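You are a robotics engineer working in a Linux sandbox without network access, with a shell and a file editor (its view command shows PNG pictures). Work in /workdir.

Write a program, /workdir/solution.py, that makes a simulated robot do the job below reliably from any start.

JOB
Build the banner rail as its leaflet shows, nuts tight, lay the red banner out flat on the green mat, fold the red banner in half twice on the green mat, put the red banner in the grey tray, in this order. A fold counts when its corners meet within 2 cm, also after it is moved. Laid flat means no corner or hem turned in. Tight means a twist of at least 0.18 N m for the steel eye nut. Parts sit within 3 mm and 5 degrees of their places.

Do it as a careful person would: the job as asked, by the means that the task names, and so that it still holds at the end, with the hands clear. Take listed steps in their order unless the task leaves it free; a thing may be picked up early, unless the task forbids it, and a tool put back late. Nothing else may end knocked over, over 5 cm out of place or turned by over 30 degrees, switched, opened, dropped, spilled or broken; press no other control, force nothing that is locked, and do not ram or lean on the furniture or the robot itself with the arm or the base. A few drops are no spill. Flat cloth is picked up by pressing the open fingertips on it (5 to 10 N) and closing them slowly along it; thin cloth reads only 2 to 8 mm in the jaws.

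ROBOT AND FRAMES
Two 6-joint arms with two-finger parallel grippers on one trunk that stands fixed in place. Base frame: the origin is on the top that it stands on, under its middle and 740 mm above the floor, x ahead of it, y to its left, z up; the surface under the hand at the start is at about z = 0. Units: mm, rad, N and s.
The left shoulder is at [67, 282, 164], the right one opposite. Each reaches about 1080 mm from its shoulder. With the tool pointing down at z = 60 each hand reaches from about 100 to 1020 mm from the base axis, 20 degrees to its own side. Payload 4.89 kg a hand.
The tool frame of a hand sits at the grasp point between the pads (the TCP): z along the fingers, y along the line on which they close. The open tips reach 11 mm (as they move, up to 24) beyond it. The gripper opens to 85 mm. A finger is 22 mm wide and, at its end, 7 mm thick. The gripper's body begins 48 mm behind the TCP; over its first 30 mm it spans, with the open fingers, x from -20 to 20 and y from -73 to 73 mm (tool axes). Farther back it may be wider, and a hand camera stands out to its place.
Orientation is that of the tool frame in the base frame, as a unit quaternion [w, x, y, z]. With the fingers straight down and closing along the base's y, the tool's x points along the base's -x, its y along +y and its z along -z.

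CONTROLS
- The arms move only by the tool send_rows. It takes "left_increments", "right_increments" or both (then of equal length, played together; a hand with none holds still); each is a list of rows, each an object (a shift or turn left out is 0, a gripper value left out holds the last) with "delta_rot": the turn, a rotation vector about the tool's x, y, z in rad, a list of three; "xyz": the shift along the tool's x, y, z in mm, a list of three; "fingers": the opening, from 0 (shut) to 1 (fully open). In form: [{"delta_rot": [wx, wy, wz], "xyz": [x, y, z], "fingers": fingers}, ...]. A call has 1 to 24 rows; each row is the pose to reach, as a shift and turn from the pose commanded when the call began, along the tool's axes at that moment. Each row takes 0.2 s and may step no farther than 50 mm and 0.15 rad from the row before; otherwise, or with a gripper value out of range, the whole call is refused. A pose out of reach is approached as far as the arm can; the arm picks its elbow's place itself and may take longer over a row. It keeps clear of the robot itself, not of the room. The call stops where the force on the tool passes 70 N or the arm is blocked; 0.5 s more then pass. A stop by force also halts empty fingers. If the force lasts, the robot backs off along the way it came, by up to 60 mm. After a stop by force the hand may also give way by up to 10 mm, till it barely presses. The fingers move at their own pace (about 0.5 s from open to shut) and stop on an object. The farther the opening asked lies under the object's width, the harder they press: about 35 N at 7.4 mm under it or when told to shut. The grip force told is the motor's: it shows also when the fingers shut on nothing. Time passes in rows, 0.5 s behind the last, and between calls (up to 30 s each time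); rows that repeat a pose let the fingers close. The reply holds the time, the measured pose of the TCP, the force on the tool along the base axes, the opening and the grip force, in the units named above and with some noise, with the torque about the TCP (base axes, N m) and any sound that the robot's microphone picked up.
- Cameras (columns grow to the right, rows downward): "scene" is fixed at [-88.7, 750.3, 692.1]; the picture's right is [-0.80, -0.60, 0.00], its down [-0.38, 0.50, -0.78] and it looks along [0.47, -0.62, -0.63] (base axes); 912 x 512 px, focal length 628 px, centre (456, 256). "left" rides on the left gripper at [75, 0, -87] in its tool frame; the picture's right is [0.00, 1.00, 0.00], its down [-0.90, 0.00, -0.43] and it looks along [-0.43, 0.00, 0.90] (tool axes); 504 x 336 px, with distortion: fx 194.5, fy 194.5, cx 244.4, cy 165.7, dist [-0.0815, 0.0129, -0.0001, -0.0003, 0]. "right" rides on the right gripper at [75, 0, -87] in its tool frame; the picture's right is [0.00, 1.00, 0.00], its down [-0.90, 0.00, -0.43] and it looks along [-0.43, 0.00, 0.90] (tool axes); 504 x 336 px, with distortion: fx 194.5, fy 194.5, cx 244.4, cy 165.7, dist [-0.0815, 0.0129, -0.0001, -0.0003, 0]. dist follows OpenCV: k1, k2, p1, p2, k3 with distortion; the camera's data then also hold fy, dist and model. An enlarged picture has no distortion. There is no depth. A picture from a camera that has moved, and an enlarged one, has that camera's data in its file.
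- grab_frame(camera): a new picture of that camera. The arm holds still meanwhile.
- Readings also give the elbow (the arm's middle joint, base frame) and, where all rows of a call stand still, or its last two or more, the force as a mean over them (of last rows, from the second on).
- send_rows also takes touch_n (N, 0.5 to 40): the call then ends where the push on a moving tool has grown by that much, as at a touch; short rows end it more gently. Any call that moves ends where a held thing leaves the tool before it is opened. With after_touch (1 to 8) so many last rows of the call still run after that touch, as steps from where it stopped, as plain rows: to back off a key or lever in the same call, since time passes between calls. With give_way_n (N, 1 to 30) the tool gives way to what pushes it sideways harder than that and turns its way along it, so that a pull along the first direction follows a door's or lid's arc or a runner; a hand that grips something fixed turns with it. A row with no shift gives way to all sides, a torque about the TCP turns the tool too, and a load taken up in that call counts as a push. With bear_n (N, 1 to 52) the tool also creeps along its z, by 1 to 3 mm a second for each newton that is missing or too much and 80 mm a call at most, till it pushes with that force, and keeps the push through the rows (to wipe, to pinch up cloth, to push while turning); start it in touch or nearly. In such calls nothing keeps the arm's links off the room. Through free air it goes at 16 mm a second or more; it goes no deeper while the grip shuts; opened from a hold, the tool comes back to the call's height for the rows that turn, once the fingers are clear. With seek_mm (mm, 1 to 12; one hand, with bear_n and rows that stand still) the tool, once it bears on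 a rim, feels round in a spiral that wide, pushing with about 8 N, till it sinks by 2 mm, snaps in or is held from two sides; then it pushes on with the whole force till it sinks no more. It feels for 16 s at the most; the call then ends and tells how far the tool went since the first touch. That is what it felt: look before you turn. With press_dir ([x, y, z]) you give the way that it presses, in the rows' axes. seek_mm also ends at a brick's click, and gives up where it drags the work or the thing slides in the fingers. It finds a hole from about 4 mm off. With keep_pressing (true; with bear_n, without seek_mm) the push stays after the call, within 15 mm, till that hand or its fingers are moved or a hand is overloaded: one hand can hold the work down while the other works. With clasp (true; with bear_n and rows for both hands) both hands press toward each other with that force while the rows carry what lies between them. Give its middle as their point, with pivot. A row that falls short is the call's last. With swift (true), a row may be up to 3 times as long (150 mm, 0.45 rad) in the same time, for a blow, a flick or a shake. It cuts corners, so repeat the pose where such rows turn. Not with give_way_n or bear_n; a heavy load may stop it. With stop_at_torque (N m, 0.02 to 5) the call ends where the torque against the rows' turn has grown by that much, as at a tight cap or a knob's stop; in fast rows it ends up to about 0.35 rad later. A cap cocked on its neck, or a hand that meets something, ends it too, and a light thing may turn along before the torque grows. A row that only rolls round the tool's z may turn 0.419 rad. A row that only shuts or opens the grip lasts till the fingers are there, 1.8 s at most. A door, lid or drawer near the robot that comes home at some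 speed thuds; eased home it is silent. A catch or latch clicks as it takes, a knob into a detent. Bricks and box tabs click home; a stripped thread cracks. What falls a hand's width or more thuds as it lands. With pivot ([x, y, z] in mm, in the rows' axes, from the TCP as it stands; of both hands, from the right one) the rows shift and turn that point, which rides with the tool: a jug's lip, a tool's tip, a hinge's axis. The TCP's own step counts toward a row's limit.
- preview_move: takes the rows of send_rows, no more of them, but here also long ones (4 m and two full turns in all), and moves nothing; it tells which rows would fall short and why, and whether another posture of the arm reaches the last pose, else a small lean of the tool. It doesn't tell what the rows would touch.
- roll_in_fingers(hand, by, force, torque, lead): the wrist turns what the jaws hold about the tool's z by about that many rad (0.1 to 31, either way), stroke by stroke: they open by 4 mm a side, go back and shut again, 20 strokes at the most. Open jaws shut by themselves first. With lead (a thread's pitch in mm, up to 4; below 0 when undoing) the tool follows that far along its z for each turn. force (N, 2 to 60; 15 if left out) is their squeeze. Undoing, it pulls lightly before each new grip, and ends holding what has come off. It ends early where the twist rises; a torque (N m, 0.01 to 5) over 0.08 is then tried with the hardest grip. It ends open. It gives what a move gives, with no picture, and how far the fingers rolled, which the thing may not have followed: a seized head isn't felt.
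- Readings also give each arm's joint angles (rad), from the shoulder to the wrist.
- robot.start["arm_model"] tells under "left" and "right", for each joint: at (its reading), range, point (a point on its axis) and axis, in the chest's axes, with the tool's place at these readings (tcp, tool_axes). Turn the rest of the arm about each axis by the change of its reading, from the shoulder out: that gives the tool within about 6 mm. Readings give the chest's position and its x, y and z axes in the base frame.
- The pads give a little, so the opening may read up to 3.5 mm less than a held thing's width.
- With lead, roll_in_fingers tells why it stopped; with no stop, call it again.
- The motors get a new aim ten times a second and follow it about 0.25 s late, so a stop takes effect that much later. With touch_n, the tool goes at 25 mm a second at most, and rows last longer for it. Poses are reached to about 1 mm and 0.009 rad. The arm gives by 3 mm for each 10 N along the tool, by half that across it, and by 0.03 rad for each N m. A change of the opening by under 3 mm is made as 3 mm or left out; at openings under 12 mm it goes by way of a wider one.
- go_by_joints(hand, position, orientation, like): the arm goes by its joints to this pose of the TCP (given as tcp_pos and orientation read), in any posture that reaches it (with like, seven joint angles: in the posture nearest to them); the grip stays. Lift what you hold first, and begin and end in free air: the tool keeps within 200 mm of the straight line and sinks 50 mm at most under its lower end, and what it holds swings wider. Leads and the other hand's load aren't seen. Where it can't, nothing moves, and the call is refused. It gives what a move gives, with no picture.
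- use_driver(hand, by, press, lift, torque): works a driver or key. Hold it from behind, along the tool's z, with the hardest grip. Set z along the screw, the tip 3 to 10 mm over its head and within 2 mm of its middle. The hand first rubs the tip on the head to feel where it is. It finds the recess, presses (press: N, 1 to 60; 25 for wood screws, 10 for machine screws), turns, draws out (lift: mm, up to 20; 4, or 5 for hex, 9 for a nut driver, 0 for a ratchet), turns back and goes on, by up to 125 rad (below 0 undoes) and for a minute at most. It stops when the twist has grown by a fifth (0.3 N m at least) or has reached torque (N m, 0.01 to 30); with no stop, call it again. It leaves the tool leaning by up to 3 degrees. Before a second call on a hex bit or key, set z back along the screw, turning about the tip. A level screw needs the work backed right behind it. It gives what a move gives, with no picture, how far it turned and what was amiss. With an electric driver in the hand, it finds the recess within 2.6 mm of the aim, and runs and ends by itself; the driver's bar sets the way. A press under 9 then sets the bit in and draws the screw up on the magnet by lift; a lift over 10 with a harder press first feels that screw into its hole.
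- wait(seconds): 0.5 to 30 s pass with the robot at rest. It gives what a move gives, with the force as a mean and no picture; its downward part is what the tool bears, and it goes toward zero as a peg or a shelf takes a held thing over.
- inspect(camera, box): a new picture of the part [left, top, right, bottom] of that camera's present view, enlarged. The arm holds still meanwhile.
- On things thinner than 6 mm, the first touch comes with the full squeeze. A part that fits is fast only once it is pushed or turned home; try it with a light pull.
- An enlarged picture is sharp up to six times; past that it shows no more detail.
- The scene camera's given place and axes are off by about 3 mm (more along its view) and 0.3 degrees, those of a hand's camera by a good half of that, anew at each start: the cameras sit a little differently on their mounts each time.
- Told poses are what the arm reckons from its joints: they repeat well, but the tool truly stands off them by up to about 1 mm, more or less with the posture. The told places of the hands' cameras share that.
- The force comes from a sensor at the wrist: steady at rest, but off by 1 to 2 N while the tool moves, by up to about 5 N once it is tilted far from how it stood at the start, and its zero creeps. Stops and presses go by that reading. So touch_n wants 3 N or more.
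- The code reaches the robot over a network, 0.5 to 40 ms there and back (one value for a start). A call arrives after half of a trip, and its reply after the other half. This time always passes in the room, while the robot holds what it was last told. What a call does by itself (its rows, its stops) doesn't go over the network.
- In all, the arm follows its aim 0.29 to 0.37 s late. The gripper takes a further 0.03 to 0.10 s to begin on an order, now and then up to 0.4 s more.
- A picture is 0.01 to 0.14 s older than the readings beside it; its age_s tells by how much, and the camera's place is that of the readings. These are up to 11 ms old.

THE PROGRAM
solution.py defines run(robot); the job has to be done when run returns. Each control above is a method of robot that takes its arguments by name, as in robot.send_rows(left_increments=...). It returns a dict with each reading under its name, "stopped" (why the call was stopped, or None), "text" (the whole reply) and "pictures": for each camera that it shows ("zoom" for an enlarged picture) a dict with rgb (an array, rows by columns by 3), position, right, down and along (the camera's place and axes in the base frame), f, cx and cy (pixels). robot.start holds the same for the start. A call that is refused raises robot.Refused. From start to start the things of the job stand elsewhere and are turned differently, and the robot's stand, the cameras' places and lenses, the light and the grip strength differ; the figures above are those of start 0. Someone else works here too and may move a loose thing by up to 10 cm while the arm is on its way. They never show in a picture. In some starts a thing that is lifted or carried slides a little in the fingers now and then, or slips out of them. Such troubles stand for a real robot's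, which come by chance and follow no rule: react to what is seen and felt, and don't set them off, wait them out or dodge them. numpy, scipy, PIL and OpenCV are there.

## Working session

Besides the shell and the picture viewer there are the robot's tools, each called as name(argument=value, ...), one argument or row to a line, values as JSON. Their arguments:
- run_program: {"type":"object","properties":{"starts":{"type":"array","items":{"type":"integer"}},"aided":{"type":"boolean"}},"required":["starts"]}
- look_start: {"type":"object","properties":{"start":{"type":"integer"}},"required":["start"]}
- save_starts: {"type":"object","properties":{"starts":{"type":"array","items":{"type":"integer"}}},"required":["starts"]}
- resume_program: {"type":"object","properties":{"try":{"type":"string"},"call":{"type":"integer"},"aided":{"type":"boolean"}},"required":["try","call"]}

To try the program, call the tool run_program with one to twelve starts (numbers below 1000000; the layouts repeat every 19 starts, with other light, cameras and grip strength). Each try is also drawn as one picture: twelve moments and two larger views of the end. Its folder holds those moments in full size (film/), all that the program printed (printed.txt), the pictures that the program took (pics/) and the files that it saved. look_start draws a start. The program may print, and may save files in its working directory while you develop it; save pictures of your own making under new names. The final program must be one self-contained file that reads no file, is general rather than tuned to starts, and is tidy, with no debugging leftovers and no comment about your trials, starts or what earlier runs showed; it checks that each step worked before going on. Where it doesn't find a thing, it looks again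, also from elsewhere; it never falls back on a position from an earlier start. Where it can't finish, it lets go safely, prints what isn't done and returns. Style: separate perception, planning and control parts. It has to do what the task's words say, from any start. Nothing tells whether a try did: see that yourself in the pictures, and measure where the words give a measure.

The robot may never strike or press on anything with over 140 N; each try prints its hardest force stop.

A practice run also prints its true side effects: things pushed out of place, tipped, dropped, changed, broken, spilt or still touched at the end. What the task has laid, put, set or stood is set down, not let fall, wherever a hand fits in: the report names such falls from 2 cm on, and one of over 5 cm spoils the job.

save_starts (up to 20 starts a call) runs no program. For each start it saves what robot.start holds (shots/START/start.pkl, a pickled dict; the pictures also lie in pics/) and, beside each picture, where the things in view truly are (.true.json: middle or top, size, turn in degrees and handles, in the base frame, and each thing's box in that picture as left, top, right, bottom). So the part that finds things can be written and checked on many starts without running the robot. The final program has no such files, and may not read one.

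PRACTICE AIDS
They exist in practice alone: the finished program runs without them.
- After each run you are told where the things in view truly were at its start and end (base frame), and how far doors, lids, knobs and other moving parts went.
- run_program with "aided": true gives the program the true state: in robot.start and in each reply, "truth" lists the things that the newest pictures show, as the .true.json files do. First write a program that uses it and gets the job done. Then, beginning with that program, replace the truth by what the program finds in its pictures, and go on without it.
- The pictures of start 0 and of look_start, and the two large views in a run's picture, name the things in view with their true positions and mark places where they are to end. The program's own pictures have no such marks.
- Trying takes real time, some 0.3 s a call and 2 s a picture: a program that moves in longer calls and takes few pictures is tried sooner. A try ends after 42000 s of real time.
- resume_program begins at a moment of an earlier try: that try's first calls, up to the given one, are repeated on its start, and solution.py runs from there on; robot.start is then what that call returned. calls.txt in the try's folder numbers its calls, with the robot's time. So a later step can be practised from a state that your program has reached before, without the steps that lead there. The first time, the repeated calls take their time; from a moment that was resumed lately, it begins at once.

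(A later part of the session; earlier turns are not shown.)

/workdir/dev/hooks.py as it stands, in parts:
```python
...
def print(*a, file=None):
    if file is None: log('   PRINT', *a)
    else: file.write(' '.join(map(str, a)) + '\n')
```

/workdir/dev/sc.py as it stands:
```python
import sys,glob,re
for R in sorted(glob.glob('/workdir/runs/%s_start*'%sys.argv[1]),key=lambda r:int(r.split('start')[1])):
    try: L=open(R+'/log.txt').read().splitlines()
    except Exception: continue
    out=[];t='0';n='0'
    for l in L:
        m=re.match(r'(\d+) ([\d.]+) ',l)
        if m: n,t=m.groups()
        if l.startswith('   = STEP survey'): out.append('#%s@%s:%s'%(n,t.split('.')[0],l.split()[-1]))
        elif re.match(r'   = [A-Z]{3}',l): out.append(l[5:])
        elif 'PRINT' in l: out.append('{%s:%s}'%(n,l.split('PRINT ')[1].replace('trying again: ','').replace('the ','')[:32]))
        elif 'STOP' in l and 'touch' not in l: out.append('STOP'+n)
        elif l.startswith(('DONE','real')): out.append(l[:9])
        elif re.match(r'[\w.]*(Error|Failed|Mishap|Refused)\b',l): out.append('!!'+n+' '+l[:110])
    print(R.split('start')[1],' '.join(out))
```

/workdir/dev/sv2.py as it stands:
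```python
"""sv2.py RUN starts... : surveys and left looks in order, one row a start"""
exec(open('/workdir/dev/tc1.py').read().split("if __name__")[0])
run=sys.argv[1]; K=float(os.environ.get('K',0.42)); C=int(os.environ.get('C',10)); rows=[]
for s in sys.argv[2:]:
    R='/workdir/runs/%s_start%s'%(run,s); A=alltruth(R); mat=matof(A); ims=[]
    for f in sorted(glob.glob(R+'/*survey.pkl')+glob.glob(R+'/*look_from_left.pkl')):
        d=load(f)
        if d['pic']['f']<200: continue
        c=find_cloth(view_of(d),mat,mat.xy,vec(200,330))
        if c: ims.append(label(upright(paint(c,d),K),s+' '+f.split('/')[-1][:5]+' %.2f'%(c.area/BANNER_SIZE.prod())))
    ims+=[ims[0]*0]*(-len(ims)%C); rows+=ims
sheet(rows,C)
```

```bash
cd /workdir && cat src/60_rail.py; cat dev/r1.py
```

```text
# ======================================================================================
# Control: handling the parts of the kit
# ======================================================================================

LEFT_PARK = (at_height(ARM_BASE["left"] + 480 * direction(2.25), 350), tool(2.25))
RIGHT_STANDBY = (vec(380, -330, 300), tool(0))
OVERVIEW = (vec(345, 0, 440), tool(0))
# Poses from which the table is searched, each with the areas (middle, half size) enlarged from there.
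SEARCHES = (
    ((vec(450, 170, 360), tool(0)), ((380, 350, 105, 210), (560, 350, 105, 210), (430, -30, 160, 200))),
    ((vec(230, 170, 360), tool(math.pi, -0.15)), ((210, 350, 105, 210), (30, 300, 105, 200), (140, -30, 160, 200))),
    ((vec(330, 260, 300), tool(math.pi / 2, -0.15)), ((160, 400, 180, 130), (480, 400, 180, 130), (330, 200, 250, 100))),
    ((vec(400, -300, 360), tool(0)), ((380, -300, 170, 250), (380, -600, 170, 150))),
)


class Bench:
    """Finds, takes and sets down the parts of the kit, and keeps the idle arm out of the way."""

    def __init__(self, arms, eyes, scene):
        self.arms, self.eyes, self.scene = arms, eyes, scene
        self.held = None

    def clear_for(self, hand):
        idle = other(hand)
        pose = LEFT_PARK if idle == "left" else RIGHT_STANDBY
        if norm(self.arms.position(idle) - pose[0]) > 30:
            self.arms.travel({idle: pose}, 200)

    def reach(self, hand, position, axes, clearance=140.0, **options):
        self.arms.travel({hand: (position, axes)}, clearance, **options)

    def overview(self):
        for shift in (vec(0, 0, 0), vec(40, -120, 30), vec(-40, 60, 30)):
            self.arms.travel({"left": LEFT_PARK, "right": (OVERVIEW[0] + shift, OVERVIEW[1])},
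                             340 if self.scene.mat is None else 200)
            view = self.eyes.whole("right")
            mat = find_mat([view])
            if mat:
                self.scene.overview, self.scene.mat = view, mat
                self.scene.leaflet = self.arms.leaflet = find_leaflet(view, mat)
                return
        raise Failed("the green mat was not found")

    def search(self, enough, strip_is_loose=False):
        """Looks over the table, pose by pose, until enough() holds."""
        scene, views = self.scene, []
        self.clear_for("right")
        scene.parts = []
        for pose, areas in SEARCHES:
            self.arms.travel({"right": pose}, 200)
            new = [(self.eyes.area("right", vec(x, y), vec(dx, dy)), vec(x, y), vec(dx, dy)) for x, y, dx, dy in areas]
            views += [view for view, _, _ in new]
            if strip_is_loose:
                scene.rail = find_bar(views, RAIL_TOP, RAIL_SIZE, True) or scene.rail
                strip = find_bar(views, STRIP_THICKNESS, STRIP_SIZE, False)
                scene.strip = strip and Sighting(strip.xy, strip.angle, 1.0, "strip", scene.floor_at(strip.xy))
            covered = [Box(box.xy, box.angle, box.size + 14) for box in scene.covered()]
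            for view, centre, half in new:
                for xy in find_specks(view, centre, half + 25, covered, scene.posts):
                    if all(norm(xy - part.xy) > 25 for part in scene.parts):
                        part = fit_part(self.eyes.spot("right", at_height(xy, 10), 40), xy, scene.floor_at(xy))
                        if part and scene.rail_is_clear_of(part):
                            scene.note(part)
            if len(views) > 3 * strip_is_loose and enough():
                return True
        return False

    def calibrate(self):
        """Measures how the right camera sits on its hand, by turning it over the mat's grid."""
        for _ in range(2):
            spot, pictures = at_height(self.scene.free_spot((60, 60)).xy, MAT_TOP), []
            for roll, height, aside in ((-2.3, 80, 0), (-0.75, 45, 0), (0.8, 80, 0), (2.35, 45, 0), (2.35, 170, 60)):
                yaw = arm_heading("right", spot) + roll
                self.reach("right", spot + at_height(direction(yaw) * aside, height), tool(yaw), 0 if pictures else 200)
                pictures.append(self.eyes.spot("right", spot, 30).picture)
            mount, disagreement = calibrate_mount(pictures, spot)
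            if disagreement < 0.8:
                self.eyes.mount["right"] = mount
                return
            self.overview()

    def look_down(self, point, radius):
        """A picture from close above with the right hand, which leans where it cannot stand upright."""
        self.clear_for("right")
        yaw = heading(point[:2] - ARM_BASE["right"])
        for yaw, pitch in ((0.0, 0.0), (yaw, -0.3), (yaw, -0.6)):
            axes = tool(yaw, pitch)
            position = point + at_height(direction(yaw) * 20, 0) - 75 * axes[:, 2]
            if reach_margin("right", position, axes) > 5 and norm(position[:2] - ARM_BASE["left"]) > 190:
                break
        self.reach("right", position, axes, 120)
        return self.eyes.spot("right", point, radius)

    def choose_grasp(self, part):
        for grasp in grasp_options(part, self.scene)[:60]:
            route = self.arms.route(grasp.hand, (grasp.hover, grasp.axes), 140.0)
            self.clear_for(grasp.hand)
            if self.arms.can_follow(grasp.hand, route[1:] + [(grasp.position, grasp.axes)]):
                return grasp
        self.scene.forget(part.xy)
        raise Mishap(f"no hand reaches the {part.kind}")

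    def check_from_hover(self, grasp):
        """The part as seen from above the grasp."""
        part = grasp.part
        view = self.eyes.spot(grasp.hand, at_height(part.xy, part.floor + 10), 38)
        if part.kind == "strip":
            seen = fit_outline(view, strip_sides(part.floor), part.xy, 6, part.angle + vec(-0.03, 0, 0.03))
            aside = abs((seen.xy - part.xy) @ across(direction(part.angle)))
            seen = part if seen.score > 0.3 and aside < (1.5 if grasp.is_plain() else 6) else None
        else:
            self.scene.forget(part.xy)
            seen = fit_part(view, part.xy, part.floor)
            if seen:
                self.scene.note(seen)
        if seen is None:
            self.scene.parts = []
            raise Mishap(f"the {part.kind} is no longer where it was seen")
        return seen

    def take(self, part):
        """Grips and lifts a part; returns the grasp."""
        for _ in range(3):
            grasp = self.choose_grasp(part)
            self.reach(grasp.hand, grasp.hover, grasp.axes, opening=grasp.hold.opening)
            seen = self.check_from_hover(grasp)
            if seen.kind == part.kind and norm(seen.xy - part.xy) < 10 and (
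                    part.kind == "flat spacer" or abs(math.sin(seen.angle - part.angle)) < 0.35):
                return self.grip(grasp.renewed(seen))
            part = seen
        raise Mishap(f"the {part.kind} looks different at each look")

    def grip(self, grasp):
        arms, hand = self.arms, grasp.hand
        arms.move(hand, grasp.position - 36 * grasp.axes[:, 2], grasp.axes)
        arms.move(hand, grasp.position, grasp.axes, touch_n=8)
        if norm(arms.position(hand) - grasp.position) < 3:
            arms.move(hand, opening=0)
            if self.holds(grasp):
                grasp.position, grasp.axes = arms.position(hand), arms.axes(hand)
                self.held = grasp
                self.scene.forget(grasp.part.xy)
                arms.move(hand, grasp.position + 8 * UP - 25 * grasp.axes[:, 2], step=20)
                self.expect_held()
                return grasp
        self.scene.missed.append(grasp)
        self.let_go(hand, grasp.hold.opening + 4)
        raise Mishap(f"the fingers missed the {grasp.part.kind}")

    def holds(self, grasp):
        return -3.6 < self.arms.width(grasp.hand) - grasp.hold.width < 1.5

    def expect_held(self):
        if not self.holds(self.held):
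            raise Mishap(f"the {self.held.part.kind} slipped")

    def lower(self, hand, position, touch_n=5.0):
        """Goes straight down to a touch, a little past the position at most; returns how far above it ended."""
        self.arms.move(hand, position - 3 * UP, touch_n=touch_n)
        return self.arms.position(hand)[2] - position[2]

    def let_go(self, hand, opening):
        self.arms.move(hand, opening=opening)
        self.arms.shift(hand, -50 * self.arms.axes(hand)[:, 2])
        if self.held and self.held.hand == hand:
            self.held = None

    def set_aside(self):
        """Puts the held part on a bare spot of the mat, turned so that the right hand takes it easily."""
        grasp = self.held
        part, hand = grasp.part, grasp.hand
        spot = self.scene.free_spot(STRIP_SIZE + 20 if part.kind == "strip" else (70, 70))
        turns = np.arange(0, 6, math.pi / 3) if part.kind == "flat spacer" else spot.angle - part.angle + vec(0, math.pi)
        poses = []
        for turned in turns:
            axes = turn(UP * turned) @ (leaned(grasp.axes, grasp.towards, -0.9) if part.kind == "tipped spacer" else grasp.axes)
            offset = axes @ grasp.axes.T @ (grasp.position - at_height(part.xy, part.floor + 7))
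            position = at_height(spot.xy, MAT_TOP + 7) + offset
            cramped = max(0.0, 30 - reach_margin(hand, position, axes))
            poses.append((abs(wrist_roll(hand, position, axes)) + cramped, turned, position, axes))
        _, turned, position, axes = min(poses, key=lambda pose: pose[0])
        self.clear_for(hand)
        self.reach(hand, position + 16 * UP, axes, 130 if self.scene.posts else 95, step=60)
        self.expect_held()
        self.lower(hand, position - 5 * UP, 4.0)
        placed = Sighting(spot.xy, part.angle + turned, 1.0, part.kind.replace("tipped", "flat"), MAT_TOP)
        if part.kind == "strip":
            self.scene.strip = placed
        else:
            self.scene.note(placed)
        self.let_go(hand, grasp.hold.opening + 6)

    def stand_up(self):
        """Hands a lying nut to the left hand, which holds it by its eye and stands it on the mat."""
        arms, grasp, part = self.arms, self.held, self.held.part
        foot, axis, _ = part_frame(part.kind, part.xy, part.angle, part.floor)
        eye_in_hand = grasp.axes.T @ (foot + EYE_HEIGHT * axis - grasp.position) * (1, 0, 1)
        axis_in_hand = unit(grasp.axes.T @ axis * (1, 0, 1))
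        spot = self.scene.free_spot((70, 70)).xy
        side = 1 if axis_in_hand[0] < 0 else -1
        giving = tool(side * math.pi / 2, -side * 0.93)
        axis = giving @ axis_in_hand
        taking = np.c_[-1 * vec(1, 0, 0), np.cross(axis, vec(1, 0, 0)), -axis]
        meeting = at_height(spot, 150)
        self.reach("right", meeting - giving @ eye_in_hand, giving, 140, step=70)
        self.expect_held()
        arms.travel({"left": (meeting + 75 * axis, taking)}, 300, opening=26)
        arms.move("left", arms.position("right") + arms.axes("right") @ eye_in_hand + 16 * axis, taking, step=25)
        arms.move("left", opening=0)
        taken = Grasp(Sighting(spot, 0.0, 1.0, "standing nut", MAT_TOP), HOLDS["standing nut"][0], "left", 0.0)
        if not self.holds(taken):
            self.let_go("left", 30)
            raise Mishap("the left hand missed the nut's eye")
        self.let_go("right", 40)
        self.held = taken
        arms.move("right", at_height(spot + vec(0, -260), 220), tool(side * math.pi / 2, -side * 0.3), step=70, swing=0.2)
        arms.move("left", taken.position + 12 * UP, taken.axes, step=35)
        self.expect_held()
        self.lower("left", taken.position - 10 * UP, 4.0)
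        self.scene.note(taken.part)
        self.let_go("left", 26)

    def recover(self):
        """After a mishap: sets down what is still held, and forgets places that may have changed."""
        arms, grasp = self.arms, self.held
        if grasp and self.holds(grasp):
            try:
                self.set_aside()
            except Mishap:
                self.lower(grasp.hand, at_height(arms.position(grasp.hand), 26), 4.0)
        if self.held:
            self.let_go(grasp.hand, grasp.hold.opening + 6)
            self.scene.parts = []


# ======================================================================================
# Control: building the rail
# ======================================================================================

STRIP_TOP = RAIL_TOP + STRIP_THICKNESS
WRIST_RANGE = 2.85
THREAD_OVERRUN = 0.28  # the thread takes whole half turns and this much more; the eyes end along the rail
THREAD_PITCH, SNUG_TORQUE, TIGHT_TORQUE = 1.0, 0.13, 0.33


class RailBuilder:
    """Puts the strip, the spacers and the eye nuts on the rail's studs, as the leaflet shows."""

    def __init__(self, arms, eyes, scene, bench):
        self.arms, self.eyes, self.scene, self.bench = arms, eyes, scene, bench
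        self.studs, self.home = [], []

    def build(self):
        self.find_kit()
        self.bench.calibrate()
        self.achieve(self.fit_strip, "the strip is not on the rail")
        for index in range(2):
            self.achieve(lambda: self.fit_spacer(index), "a spacer is not on its stud")
        for index in range(2):
            self.achieve(lambda: self.fit_nut(index), "an eye nut is not tight")

    def achieve(self, step, complaint):
        """Repeats a step until it ends without a mishap."""
        for _ in range(8):
            try:
                return step()
            except Mishap as mishap:
                print("trying again:", mishap)
                self.bench.recover()
        raise Failed(complaint)

    def find_kit(self):
        if not self.bench.search(lambda: self.scene.rail and self.scene.strip, strip_is_loose=True):
            raise Failed("the rail and its strip were not both found")

    def look_at_stud(self, xy, foot):
        """Where the stud near xy stands, and whether the strip and a spacer are on it."""
        view = self.bench.look_down(at_height(xy, STUD_TOP - 10), 32)
        seen = fit_outline(view, stud(foot), xy, 9, blur=0.6)
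        if seen.score < 0.25:
            raise Mishap("a stud was not seen")
        _, bar = shade_round(view, at_height(seen.xy + 22 * unit(self.scene.rail.xy - xy), STRIP_TOP), 4.0)
        return seen.xy, bar < 0.22, is_white(view, Sighting(seen.xy, 0.0, 1.0, "flat spacer", STRIP_TOP))

    def measure_rail(self, foot):
        """Measures both studs; tells whether the strip lies on them."""
        looks = [self.look_at_stud(self.scene.rail.point(s * STUD_OFFSET), foot) for s in (-1, 1)]
        span = looks[1][0] - looks[0][0]
        if abs(norm(span) - 2 * STUD_OFFSET) > 2:
            raise Mishap("the studs were not seen clearly")
        self.studs = [look[0] for look in looks]
        self.home = self.home or list(self.studs)
        self.scene.rail = Box(np.mean(self.studs, 0), heading(span), RAIL_SIZE)
        return all(look[1] for look in looks)

    def measure_strip(self):
        strip, holes = self.scene.strip, []
        for angle in (strip.angle, strip.angle + math.pi):
            hole = at_height(strip.xy + STUD_OFFSET * direction(angle), strip.floor + STRIP_THICKNESS)
            view = self.bench.look_down(hole, 43)
            holes.append(fit_outline(view, strip_end(strip.floor), hole[:2], 9, angle + vec(-0.04, 0, 0.04), 0.6))
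        span = holes[0].xy - holes[1].xy
        if min(hole.score for hole in holes) < 0.25 or abs(norm(span) - 2 * STUD_OFFSET) > 2.5:
            raise Mishap("the strip's holes were not seen")
        return Sighting((holes[0].xy + holes[1].xy) / 2, heading(span), 1.0, "strip", strip.floor)

    def fit_strip(self):
        bench, scene = self.bench, self.scene
        try:
            if not bench.choose_grasp(scene.strip).is_plain():
                bench.take(scene.strip)
                bench.set_aside()
            self.measure_rail(RAIL_TOP)
            grasp = bench.take(self.measure_strip())
            self.thread_on(scene.rail.xy, RAIL_TOP, wrap(scene.rail.angle - grasp.part.angle, math.pi))
            bench.let_go("right", grasp.hold.opening)
            if not self.measure_rail(STRIP_TOP):
                raise Mishap("the strip is not seen on the rail")
        except Mishap:
            bench.recover()
            self.find_kit()
            raise
        scene.strip = None

    def thread_on(self, xy, seat, turned):
        """Lowers the held part, turned by this angle, over the studs until its underside is at the seat."""
        arms, bench, grasp = self.arms, self.bench, self.bench.held
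        offset = grasp.axes.T @ (at_height(grasp.part.xy, grasp.part.floor) - grasp.position) * (1, 0, 1)
        axes = turn(UP * turned) @ grasp.axes
        seated = at_height(xy, seat) - axes @ offset
        above = seated + (STUD_TOP + 3 - seat) * UP
        bench.reach("right", above + 8 * UP, axes, above[2] + (40 if self.scene.posts else 15), step=60)
        arms.move("right", above, axes, step=12)
        bench.expect_held()
        if bench.lower("right", seated) > 1.3 and bench.holds(grasp):
            arms.roll("right", 0, 1, bear_n=8, seek_mm=3)
        if not bench.holds(grasp) or not -4 < arms.position("right")[2] - seated[2] < 2.2:
            arms.move("right", at_height(arms.position("right"), above[2] + 10), step=15)
            raise Mishap(f"the {grasp.part.kind} did not go on")

    def fetch(self, kind, lying):
        """Gets a part of this kind into the right hand, upright; returns the grasp."""
        bench, scene = self.bench, self.scene

        def wanted():
            return [part for part in scene.parts if part.kind in (kind, lying)]

        for _ in range(4):
            if not wanted() and not bench.search(wanted):
                raise Failed(f"no {kind.split()[1]} was found")
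            grasp = bench.take(min(wanted(), key=lambda part: norm(part.xy - scene.mat.xy) - 1000 * (part.kind == kind)))
            if grasp.is_plain() and grasp.part.kind == kind:
                return grasp
            if grasp.is_plain() and grasp.part.kind == "lying nut":
                bench.stand_up()
            else:
                bench.set_aside()
        raise Mishap(f"no {kind} is in the hand")

    def fit_spacer(self, index):
        grasp = self.fetch("flat spacer", "tipped spacer")
        self.thread_on(self.studs[index], STRIP_TOP, -grasp.yaw)
        self.bench.let_go("right", grasp.hold.opening)
        self.studs[index], _, has_spacer = self.look_at_stud(self.studs[index], STRIP_TOP + SPACER_HEIGHT)
        if not has_spacer:
            raise Mishap("the spacer is not seen on its stud")

    def fit_nut(self, index):
        seat = STRIP_TOP + SPACER_HEIGHT
        if self.scene.posts:
            self.studs[index] = self.look_at_stud(self.studs[index], seat)[0]
        grasp = self.fetch("standing nut", "lying nut")
        wound = arm_heading("right", at_height(self.studs[index], 90)) + WRIST_RANGE
        yaw = wound - (wound - self.scene.rail.angle - THREAD_OVERRUN) % math.pi
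        self.thread_on(self.studs[index], STUD_TOP - 2.2, yaw - grasp.yaw)
        self.screw_down(self.home[index])
        self.scene.posts.append(at_height(self.home[index], seat + EYE_HEIGHT + EYE_RADIUS + EYE_WIRE))

    def screw_down(self, home):
        """Starts the thread under a light push, then turns the nut half a turn at a time until it is tight."""
        arms = self.arms
        arms.roll("right", 0, 1, bear_n=6)
        height, turned = arms.position("right")[2], WRIST_RANGE - arms.joints("right")[-1]
        arms.roll("right", turned, 0.39, bear_n=6)
        for _ in range(18):
            if not self.regrip(home, height - THREAD_PITCH * turned / (2 * math.pi)):
                break
            rest, start = arms.state["right_ft_torque"][2], arms.joints("right")[-1]
            snug = arms.roll("right", math.pi, 0.4, bear_n=4, stop_at_torque=SNUG_TORQUE)["stopped"]
            if snug and self.tighten(rest):
                self.bench.let_go("right", 40)
                if turned < 3 * 2 * math.pi:
                    raise Failed("an eye nut jammed before it was down")
                return
            turned += arms.joints("right")[-1] - start
        self.bench.let_go("right", 40)
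        raise Mishap("the nut did not come tight")

    def regrip(self, xy, height):
        """Lets the nut's eye go, turns back by half a turn and takes it again."""
        position, axes = at_height(xy, height), leveled(self.arms.aim["right"][1])
        stages = [(position, axes, None), (None, None, 40)]
        stages += [(None, axes @ turn(UP * -math.pi * k / 2)) for k in (1, 2)] + [(None, None, 0)]
        self.arms.follow([{"right": stage} for stage in stages], swing=0.42)
        return self.bench.holds(self.bench.held)

    def tighten(self, rest):
        """Turns on slowly; tells whether the full twist was reached before the wrist ran out of room."""
        arms = self.arms
        while arms.joints("right")[-1] < 2.9:
            twist = arms.state["right_ft_torque"][2] - rest
            if twist < -0.06:
                arms.roll("right", 0.07, 0.04)
            elif twist > TIGHT_TORQUE - 0.04 or arms.roll("right", min(0.7, 3.0 - arms.joints("right")[-1]), 0.03,
                                                         stop_at_torque=TIGHT_TORQUE - twist)["stopped"]:
                return True
        return False
trace(None,'fit_part','find_bar','find_mat','find_leaflet','calibrate_mount')
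trace(Bench,'choose_grasp','lower')
trace(Scene,'free_spot')
trace(RailBuilder,'fit_strip','fit_spacer','fit_nut','look_at_stud','measure_strip')
def go(robot):
    arms=Arms(robot); eyes=Eyes(arms); scene=Scene(); bench=Bench(arms,eyes,scene)
    bench.overview(); RailBuilder(arms,eyes,scene,bench).build(); log('DONE')
    arms.travel({'right':(at_height(scene.rail.xy,220),tool(math.pi/2))},200); eyes.area('right',scene.rail.xy,vec(160,60),40); truths('rail','strip','spacer','nut')
run=guarded(go)
```

```bash
cd /workdir && python dev/sc.py 023 && ls runs | tr '\n' ' ' | cut -c1-3000 && cat dev/tc1.py
```

```text
7 #5@4:0.23 COR1.3 NOOPP #17@25:0.38 COR1.0 NOOPP #30@50:0.37 COR1.1 NOOPP #42@70:0.38 COR1.7 NOOPP #55@94:0.27 COR2.0 OPP NONXT #83@138:0.64 COR2.0 OPP NONXT #112@183:0.63 COR2.0 OPP NONXT #140@228:0.65 !!142 SystemError: dev time limit real 3269
8 #5@3:0.24 COR2.0 OPP NONXT #34@50:0.60 COR1.9 NOOPP #46@70:0.33 COR1.7 NOOPP #58@93:0.31 COR0.5 NOOPP #70@115:0.37 COR0.5 OPP NXT-90 #108@179:0.49 COR1.5 NOOPP #120@201:0.34 COR0.1 NOOPP #132@223:0.30 !!137 SystemError: dev time limit real 3037
9 #5@4:0.23 {14:fingers did not get banner} #16@19:0.23 COR0.7 NOOPP #28@39:0.41 COR1.8 NOOPP #40@60:0.40 COR1.3 OPP NXT0 STOP70 {70:left hand did not get where it w} #73@112:0.50 COR2.0 OPP NONXT #101@157:0.61 COR2.0 OPP NXT-90 #138@217:0.83 !!147 SystemError: dev time limit real 3480
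10 #5@4:0.22 COR1.7 NOOPP #17@26:0.39 COR2.0 STOP24 {24:banner slipped out of right hand} #26@39:0.34 COR2.0 NOOPP #38@61:0.26 COR1.0 NOOPP #51@85:0.41 COR2.0 NOOPP #63@106:0.37 COR2.0 NOOPP #75@129:0.40 COR2.0 OPP NXT0 #113@191:0.95 COR2.0 OPP !!136 SystemError: dev time limit real 3766
11 #5@3:0.21 COR1.2 NOOPP #17@26:0.26 COR1.2 NOOPP #30@47:0.43 COR1.2 NOOPP #42@69:0.49 COR2.0 NOOPP #54@91:0.40 COR2.0 OPP NXT0 #93@153:1.02 HEM+1 #106@174:0.96 HEM-1 #120@196:1.02 HEM+1 #133@216:0.93 COR1.7 !!141 SystemError: dev time limit real 3351
12 #5@3:0.23 COR2.0 OPP NXT0 #43@64:1.03 FLAT #54@83:0.53 FOLD1 #64@101:0.27 FOLD2 DONE real 1920
13 #5@3:0.24 COR2.0 OPP NXT0 {42:left hand did not get where it w} {44:left hand did not get where it w} {46:left hand did not get where it w} {48:left hand did not get where it w} {50:left hand did not get where it w} {52:left hand did not get where it w} {54:left hand did not get where it w} {56:left hand did not get where it w} {58:left hand did not get where it w} {60:left hand did not get where it w} {62:left hand did not get where it w} {64:left hand did not get where it w} {66:left hand did not get where it w} {68:left hand did not get where it w} {70:left hand did not get where it w} {72:left hand did not get where it w} {74:left hand did not get where it w} {76:left hand did not get where it w} {78:left hand did not get where it w} {80:left hand did not get where it w} {82:left hand did not get where it w} {84:left hand did not get where it w} {86:left hand did not get where it w} real 1248
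14 #5@3:0.32 COR2.0 OPP NXT0 #43@65:0.98 HEM+1 #57@86:0.99 HEM-1 {71:left hand did not get where it w} {73:left hand did not get where it w} {75:left hand did not get where it w} {77:left hand did not get where it w} {79:left hand did not get where it w} {81:left hand did not get where it w} {83:left hand did not get where it w} {85:left hand did not get where it w} {87:left hand did not get where it w} {89:left hand did not get where it w} {91:left hand did not get where it w} {93:left hand did not get where it w} {95:left hand did not get where it w} {97:left hand did not get where it w} {99:left hand did not get where it w} {101:left hand did not get where it w} {103:left hand did not get where it w} {105:left hand did not get where it w} {107:left hand did not get where it w} {109:left hand did not get where it w} {111:left hand did not get where it w} real 1670
15 #5@3:0.25 COR2.0 OPP NXT0 #44@65:1.01 {53:fingers did not get banner} #55@80:1.02 FLAT #66@105:0.53 FOLD1 #76@128:0.35 FOLD2 DONE real 2577
16 #5@4:0.23 COR2.0 OPP NONXT #34@51:0.62 COR2.0 OPP NXT-90 #71@111:0.46 COR2.0 OPP NONXT #101@158:0.49 COR1.7 OPP NXT-90 #142@223:0.50 COR0.7 !!148 SystemError: dev time limit real 3418
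17 #5@3:0.25 COR2.0 OPP NXT0 #43@66:1.04 FLAT #54@89:0.54 FOLD1 #64@112:0.28 FOLD2 DONE real 2342
18 #5@3:0.29 COR1.2 NOOPP #18@24:0.35 {27:fingers did not get banner} #29@40:0.35 COR1.9 OPP NXT-90 #67@103:0.46 COR2.0 OPP NXT-90 #106@165:0.43 COR2.0 OPP NXT0 #144@225:0.43 !!150 SystemError: dev time limit real 3347
002_start0 003_start0 004_start0 004_start1 004_start4 005_start0 005_start1 005_start14 005_start18 005_start2 005_start4 006_start0 006_start1 006_start14 006_start18 006_start2 006_start3 006_start4 006_start5 006_start6 006_start7 006_start8 006_start9 007_start0 008_start0 009_start0 009_start12 009_start13 009_start5 010_start0 011_start0 012_start10 012_start12 012_start13 012_start14 012_start16 012_start2 012_start5 012_start6 012_start7 012_start8 013_start0 013_start12 013_start2 013_start6 014_start0 014_start10 014_start12 014_start2 014_start3 014_start5 014_start6 014_start8 015_start0 016_start0 016_start10 016_start12 016_start13 016_start16 016_start6 016_start8 017_start0 018_start0 019_start0 020_start0 021_start0 022_start0 022_start1 022_start10 022_start11 022_start2 022_start3 022_start4 022_start5 022_start6 022_start7 022_start8 022_start9 023_start10 023_start11 023_start12 023_start13 023_start14 023_start15 023_start16 023_start17 023_start18 023_start7 023_start8 023_start9 024_start11 025_start11 026_start11 027_start11 
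exec(open('/workdir/dev/lib.py').read())
def matof(d):
    t=tru(d,'green mat')[0]; return Box(t['top'][:2],math.pi/2,MAT_SIZE)
def paint(c,d=None,k=0.7):
    im=c.plan.rgb[:,:,::-1].copy(); P=lambda p:tuple(int(round(v)) for v in c.plan.pixel(p))
    for p in c.outline: cv2.circle(im,P(p),0,(255,255,0),-1)
    for t in c.tips():
        k=cornerness(t); cv2.circle(im,P(t.xy),5,(0,255,0) if k>2 else (0,255,255) if k>1 else (255,0,255),2)
    if d and tru(d,'red banner'):
        for q in tru(d,'red banner')[0]['own_corners']: cv2.drawMarker(im,P(np.array(q[:2])),(0,0,0),cv2.MARKER_CROSS,10,2)
    return im
def upright(im,k=0.8): return cv2.resize(np.ascontiguousarray(im.transpose(1,0,2)[::-1,::-1]),None,fx=k,fy=k,interpolation=cv2.INTER_AREA)
if __name__=='__main__':
    ims=[]
    for f in sys.argv[2:]:
        d=load(f); mat=matof(d); t0=time.time(); c=find_cloth(view_of(d),mat,mat.xy,vec(200,340))
        if c: ims.append(label(upright(paint(c,d)),f.split('/')[-2][:3]+f.split('start')[1][:-4]+' %.2f %s'%(c.area/BANNER_SIZE.prod(),'cut' if c.cut_off else '')))
    print(time.time()-t0); sheet(ims,int(sys.argv[1]))
```

```bash
cd /workdir && C=9 K=0.5 python dev/sv2.py 023 12 15 13 14 17 && python -c "
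import cv2;print(cv2.imread('view/a.png').shape)"
```

```text
(670, 1980, 3)
```

View /workdir/view/a.png

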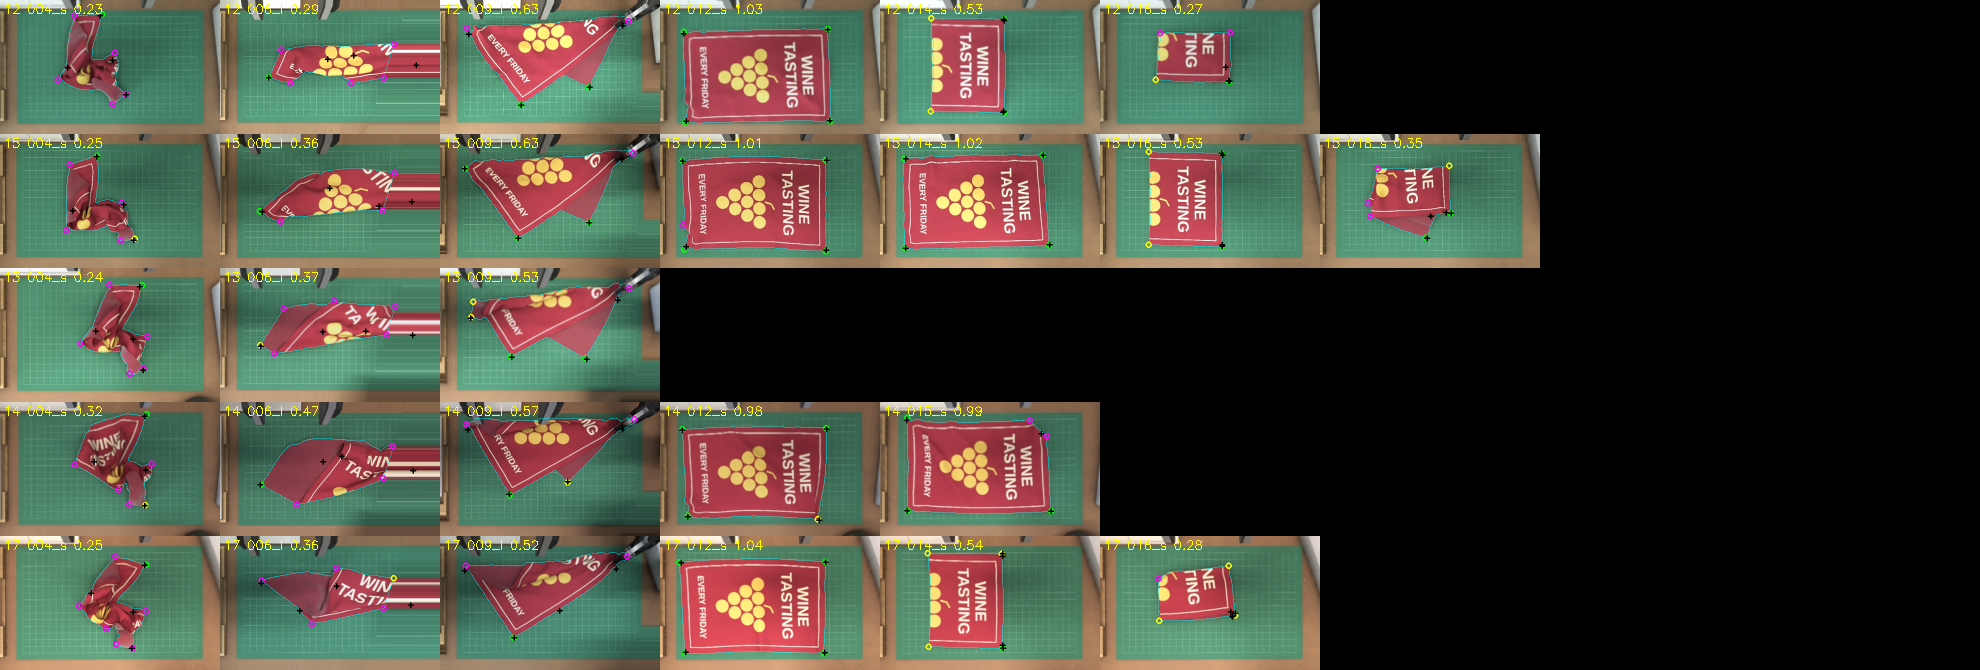

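```bash
cd /workdir && C=10 K=0.42 python dev/sv2.py 023 7 8 9 16 18 && python -c "
import cv2;print(cv2.imread('view/a.png').shape)"; cat dev/hp.py; cat dev/tt1.py; ls shots
```

```text
(1120, 1850, 3)
exec(open('/workdir/dev/tc1.py').read().split("if __name__")[0])
ims=[]
for s in range(19):
    for run in ('023','022'):
        R='/workdir/runs/%s_start%d'%(run,s); fs=sorted(glob.glob(R+'/*survey.pkl'))
        if not fs: continue
        mat=matof(alltruth(R)); d=load(fs[0]); c=find_cloth(view_of(d),mat,mat.xy,SURVEY_HALF)
        p=Plan(view_of(d),c.centre,170,4.5,0.9); im=p.rgb[:,:,::-1].copy(); P=lambda q:tuple(int(round(v)) for v in p.pixel(q))
        for t in c.tips():
            k=cornerness(t); cv2.circle(im,P(t.xy),5,(0,255,0) if k>2 else (0,255,255) if k>1 else (255,0,255),2)
        T=tru(d,'red banner')[0]['own_corners']
        for q in T: cv2.drawMarker(im,P(np.array(q[:2])),(0,0,0),cv2.MARKER_CROSS,10,2)
        im=upright(im,1); H=im.shape[0]
        for i,q in enumerate(T):
            u,v=P(np.array(q[:2])); cv2.putText(im,'%d z%.0f'%(i,q[2]),(H-v+6,H-u),0,0.4,(255,255,255),1)
        ims.append(label(im,'%s_%d'%(run,s))); break
sheet(ims,5)
exec(open('/workdir/dev/lib.py').read())
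fs=sorted(glob.glob('/workdir/runs/02[23]_start*/*to_tray.pkl'))+sorted(glob.glob('/workdir/runs/023_start*/003_go.pkl'))[:6]
ims=[]
for f in fs:
    d=load(f)
    if d['hand']=='scene': continue
    t=tru(d,'tray'); 
    if not t: continue
    t=t[0]; c=np.array(t.get('top',t.get('centre'))[:2]); p=Plan(view_of(d),c,vec(260,220),36,2.5); h,g,l=p.colours()
    b=Box(c,math.radians(t['yaw']+90),(314,214)); ins=(b.outside(p.xy)<-5)&p.seen&(h<0.25)
    print(f[14:],'seen %.2f'%(ins.sum()/(b.outside(p.xy)<-5).sum()),'hue',np.percentile(h[ins],[5,50,95]) if ins.any() else 0,'grey',np.percentile(g[ins],[5,50,95]) if ins.any() else 0,'light',np.percentile(l[ins],[5,50,95]) if ins.any() else 0)
    im=p.rgb[:,:,::-1].copy(); im[~p.seen]//=2
    cv2.polylines(im,[np.round(p.pixel([b.point(i*157,j*107) for i,j in((1,1),(1,-1),(-1,-1),(-1,1))])).astype(np.int32)],True,(0,255,0),1)
    G=lambda a:cv2.cvtColor(np.clip(a,0,255).astype(np.uint8),cv2.COLOR_GRAY2BGR)
    ims.append(np.vstack([im,G(g*200),G(128+l*128)]))
sheet(ims,9)
0
1
10
11
12
13
14
15
16
17
18
2
3
4
5
6
7
8
9
```

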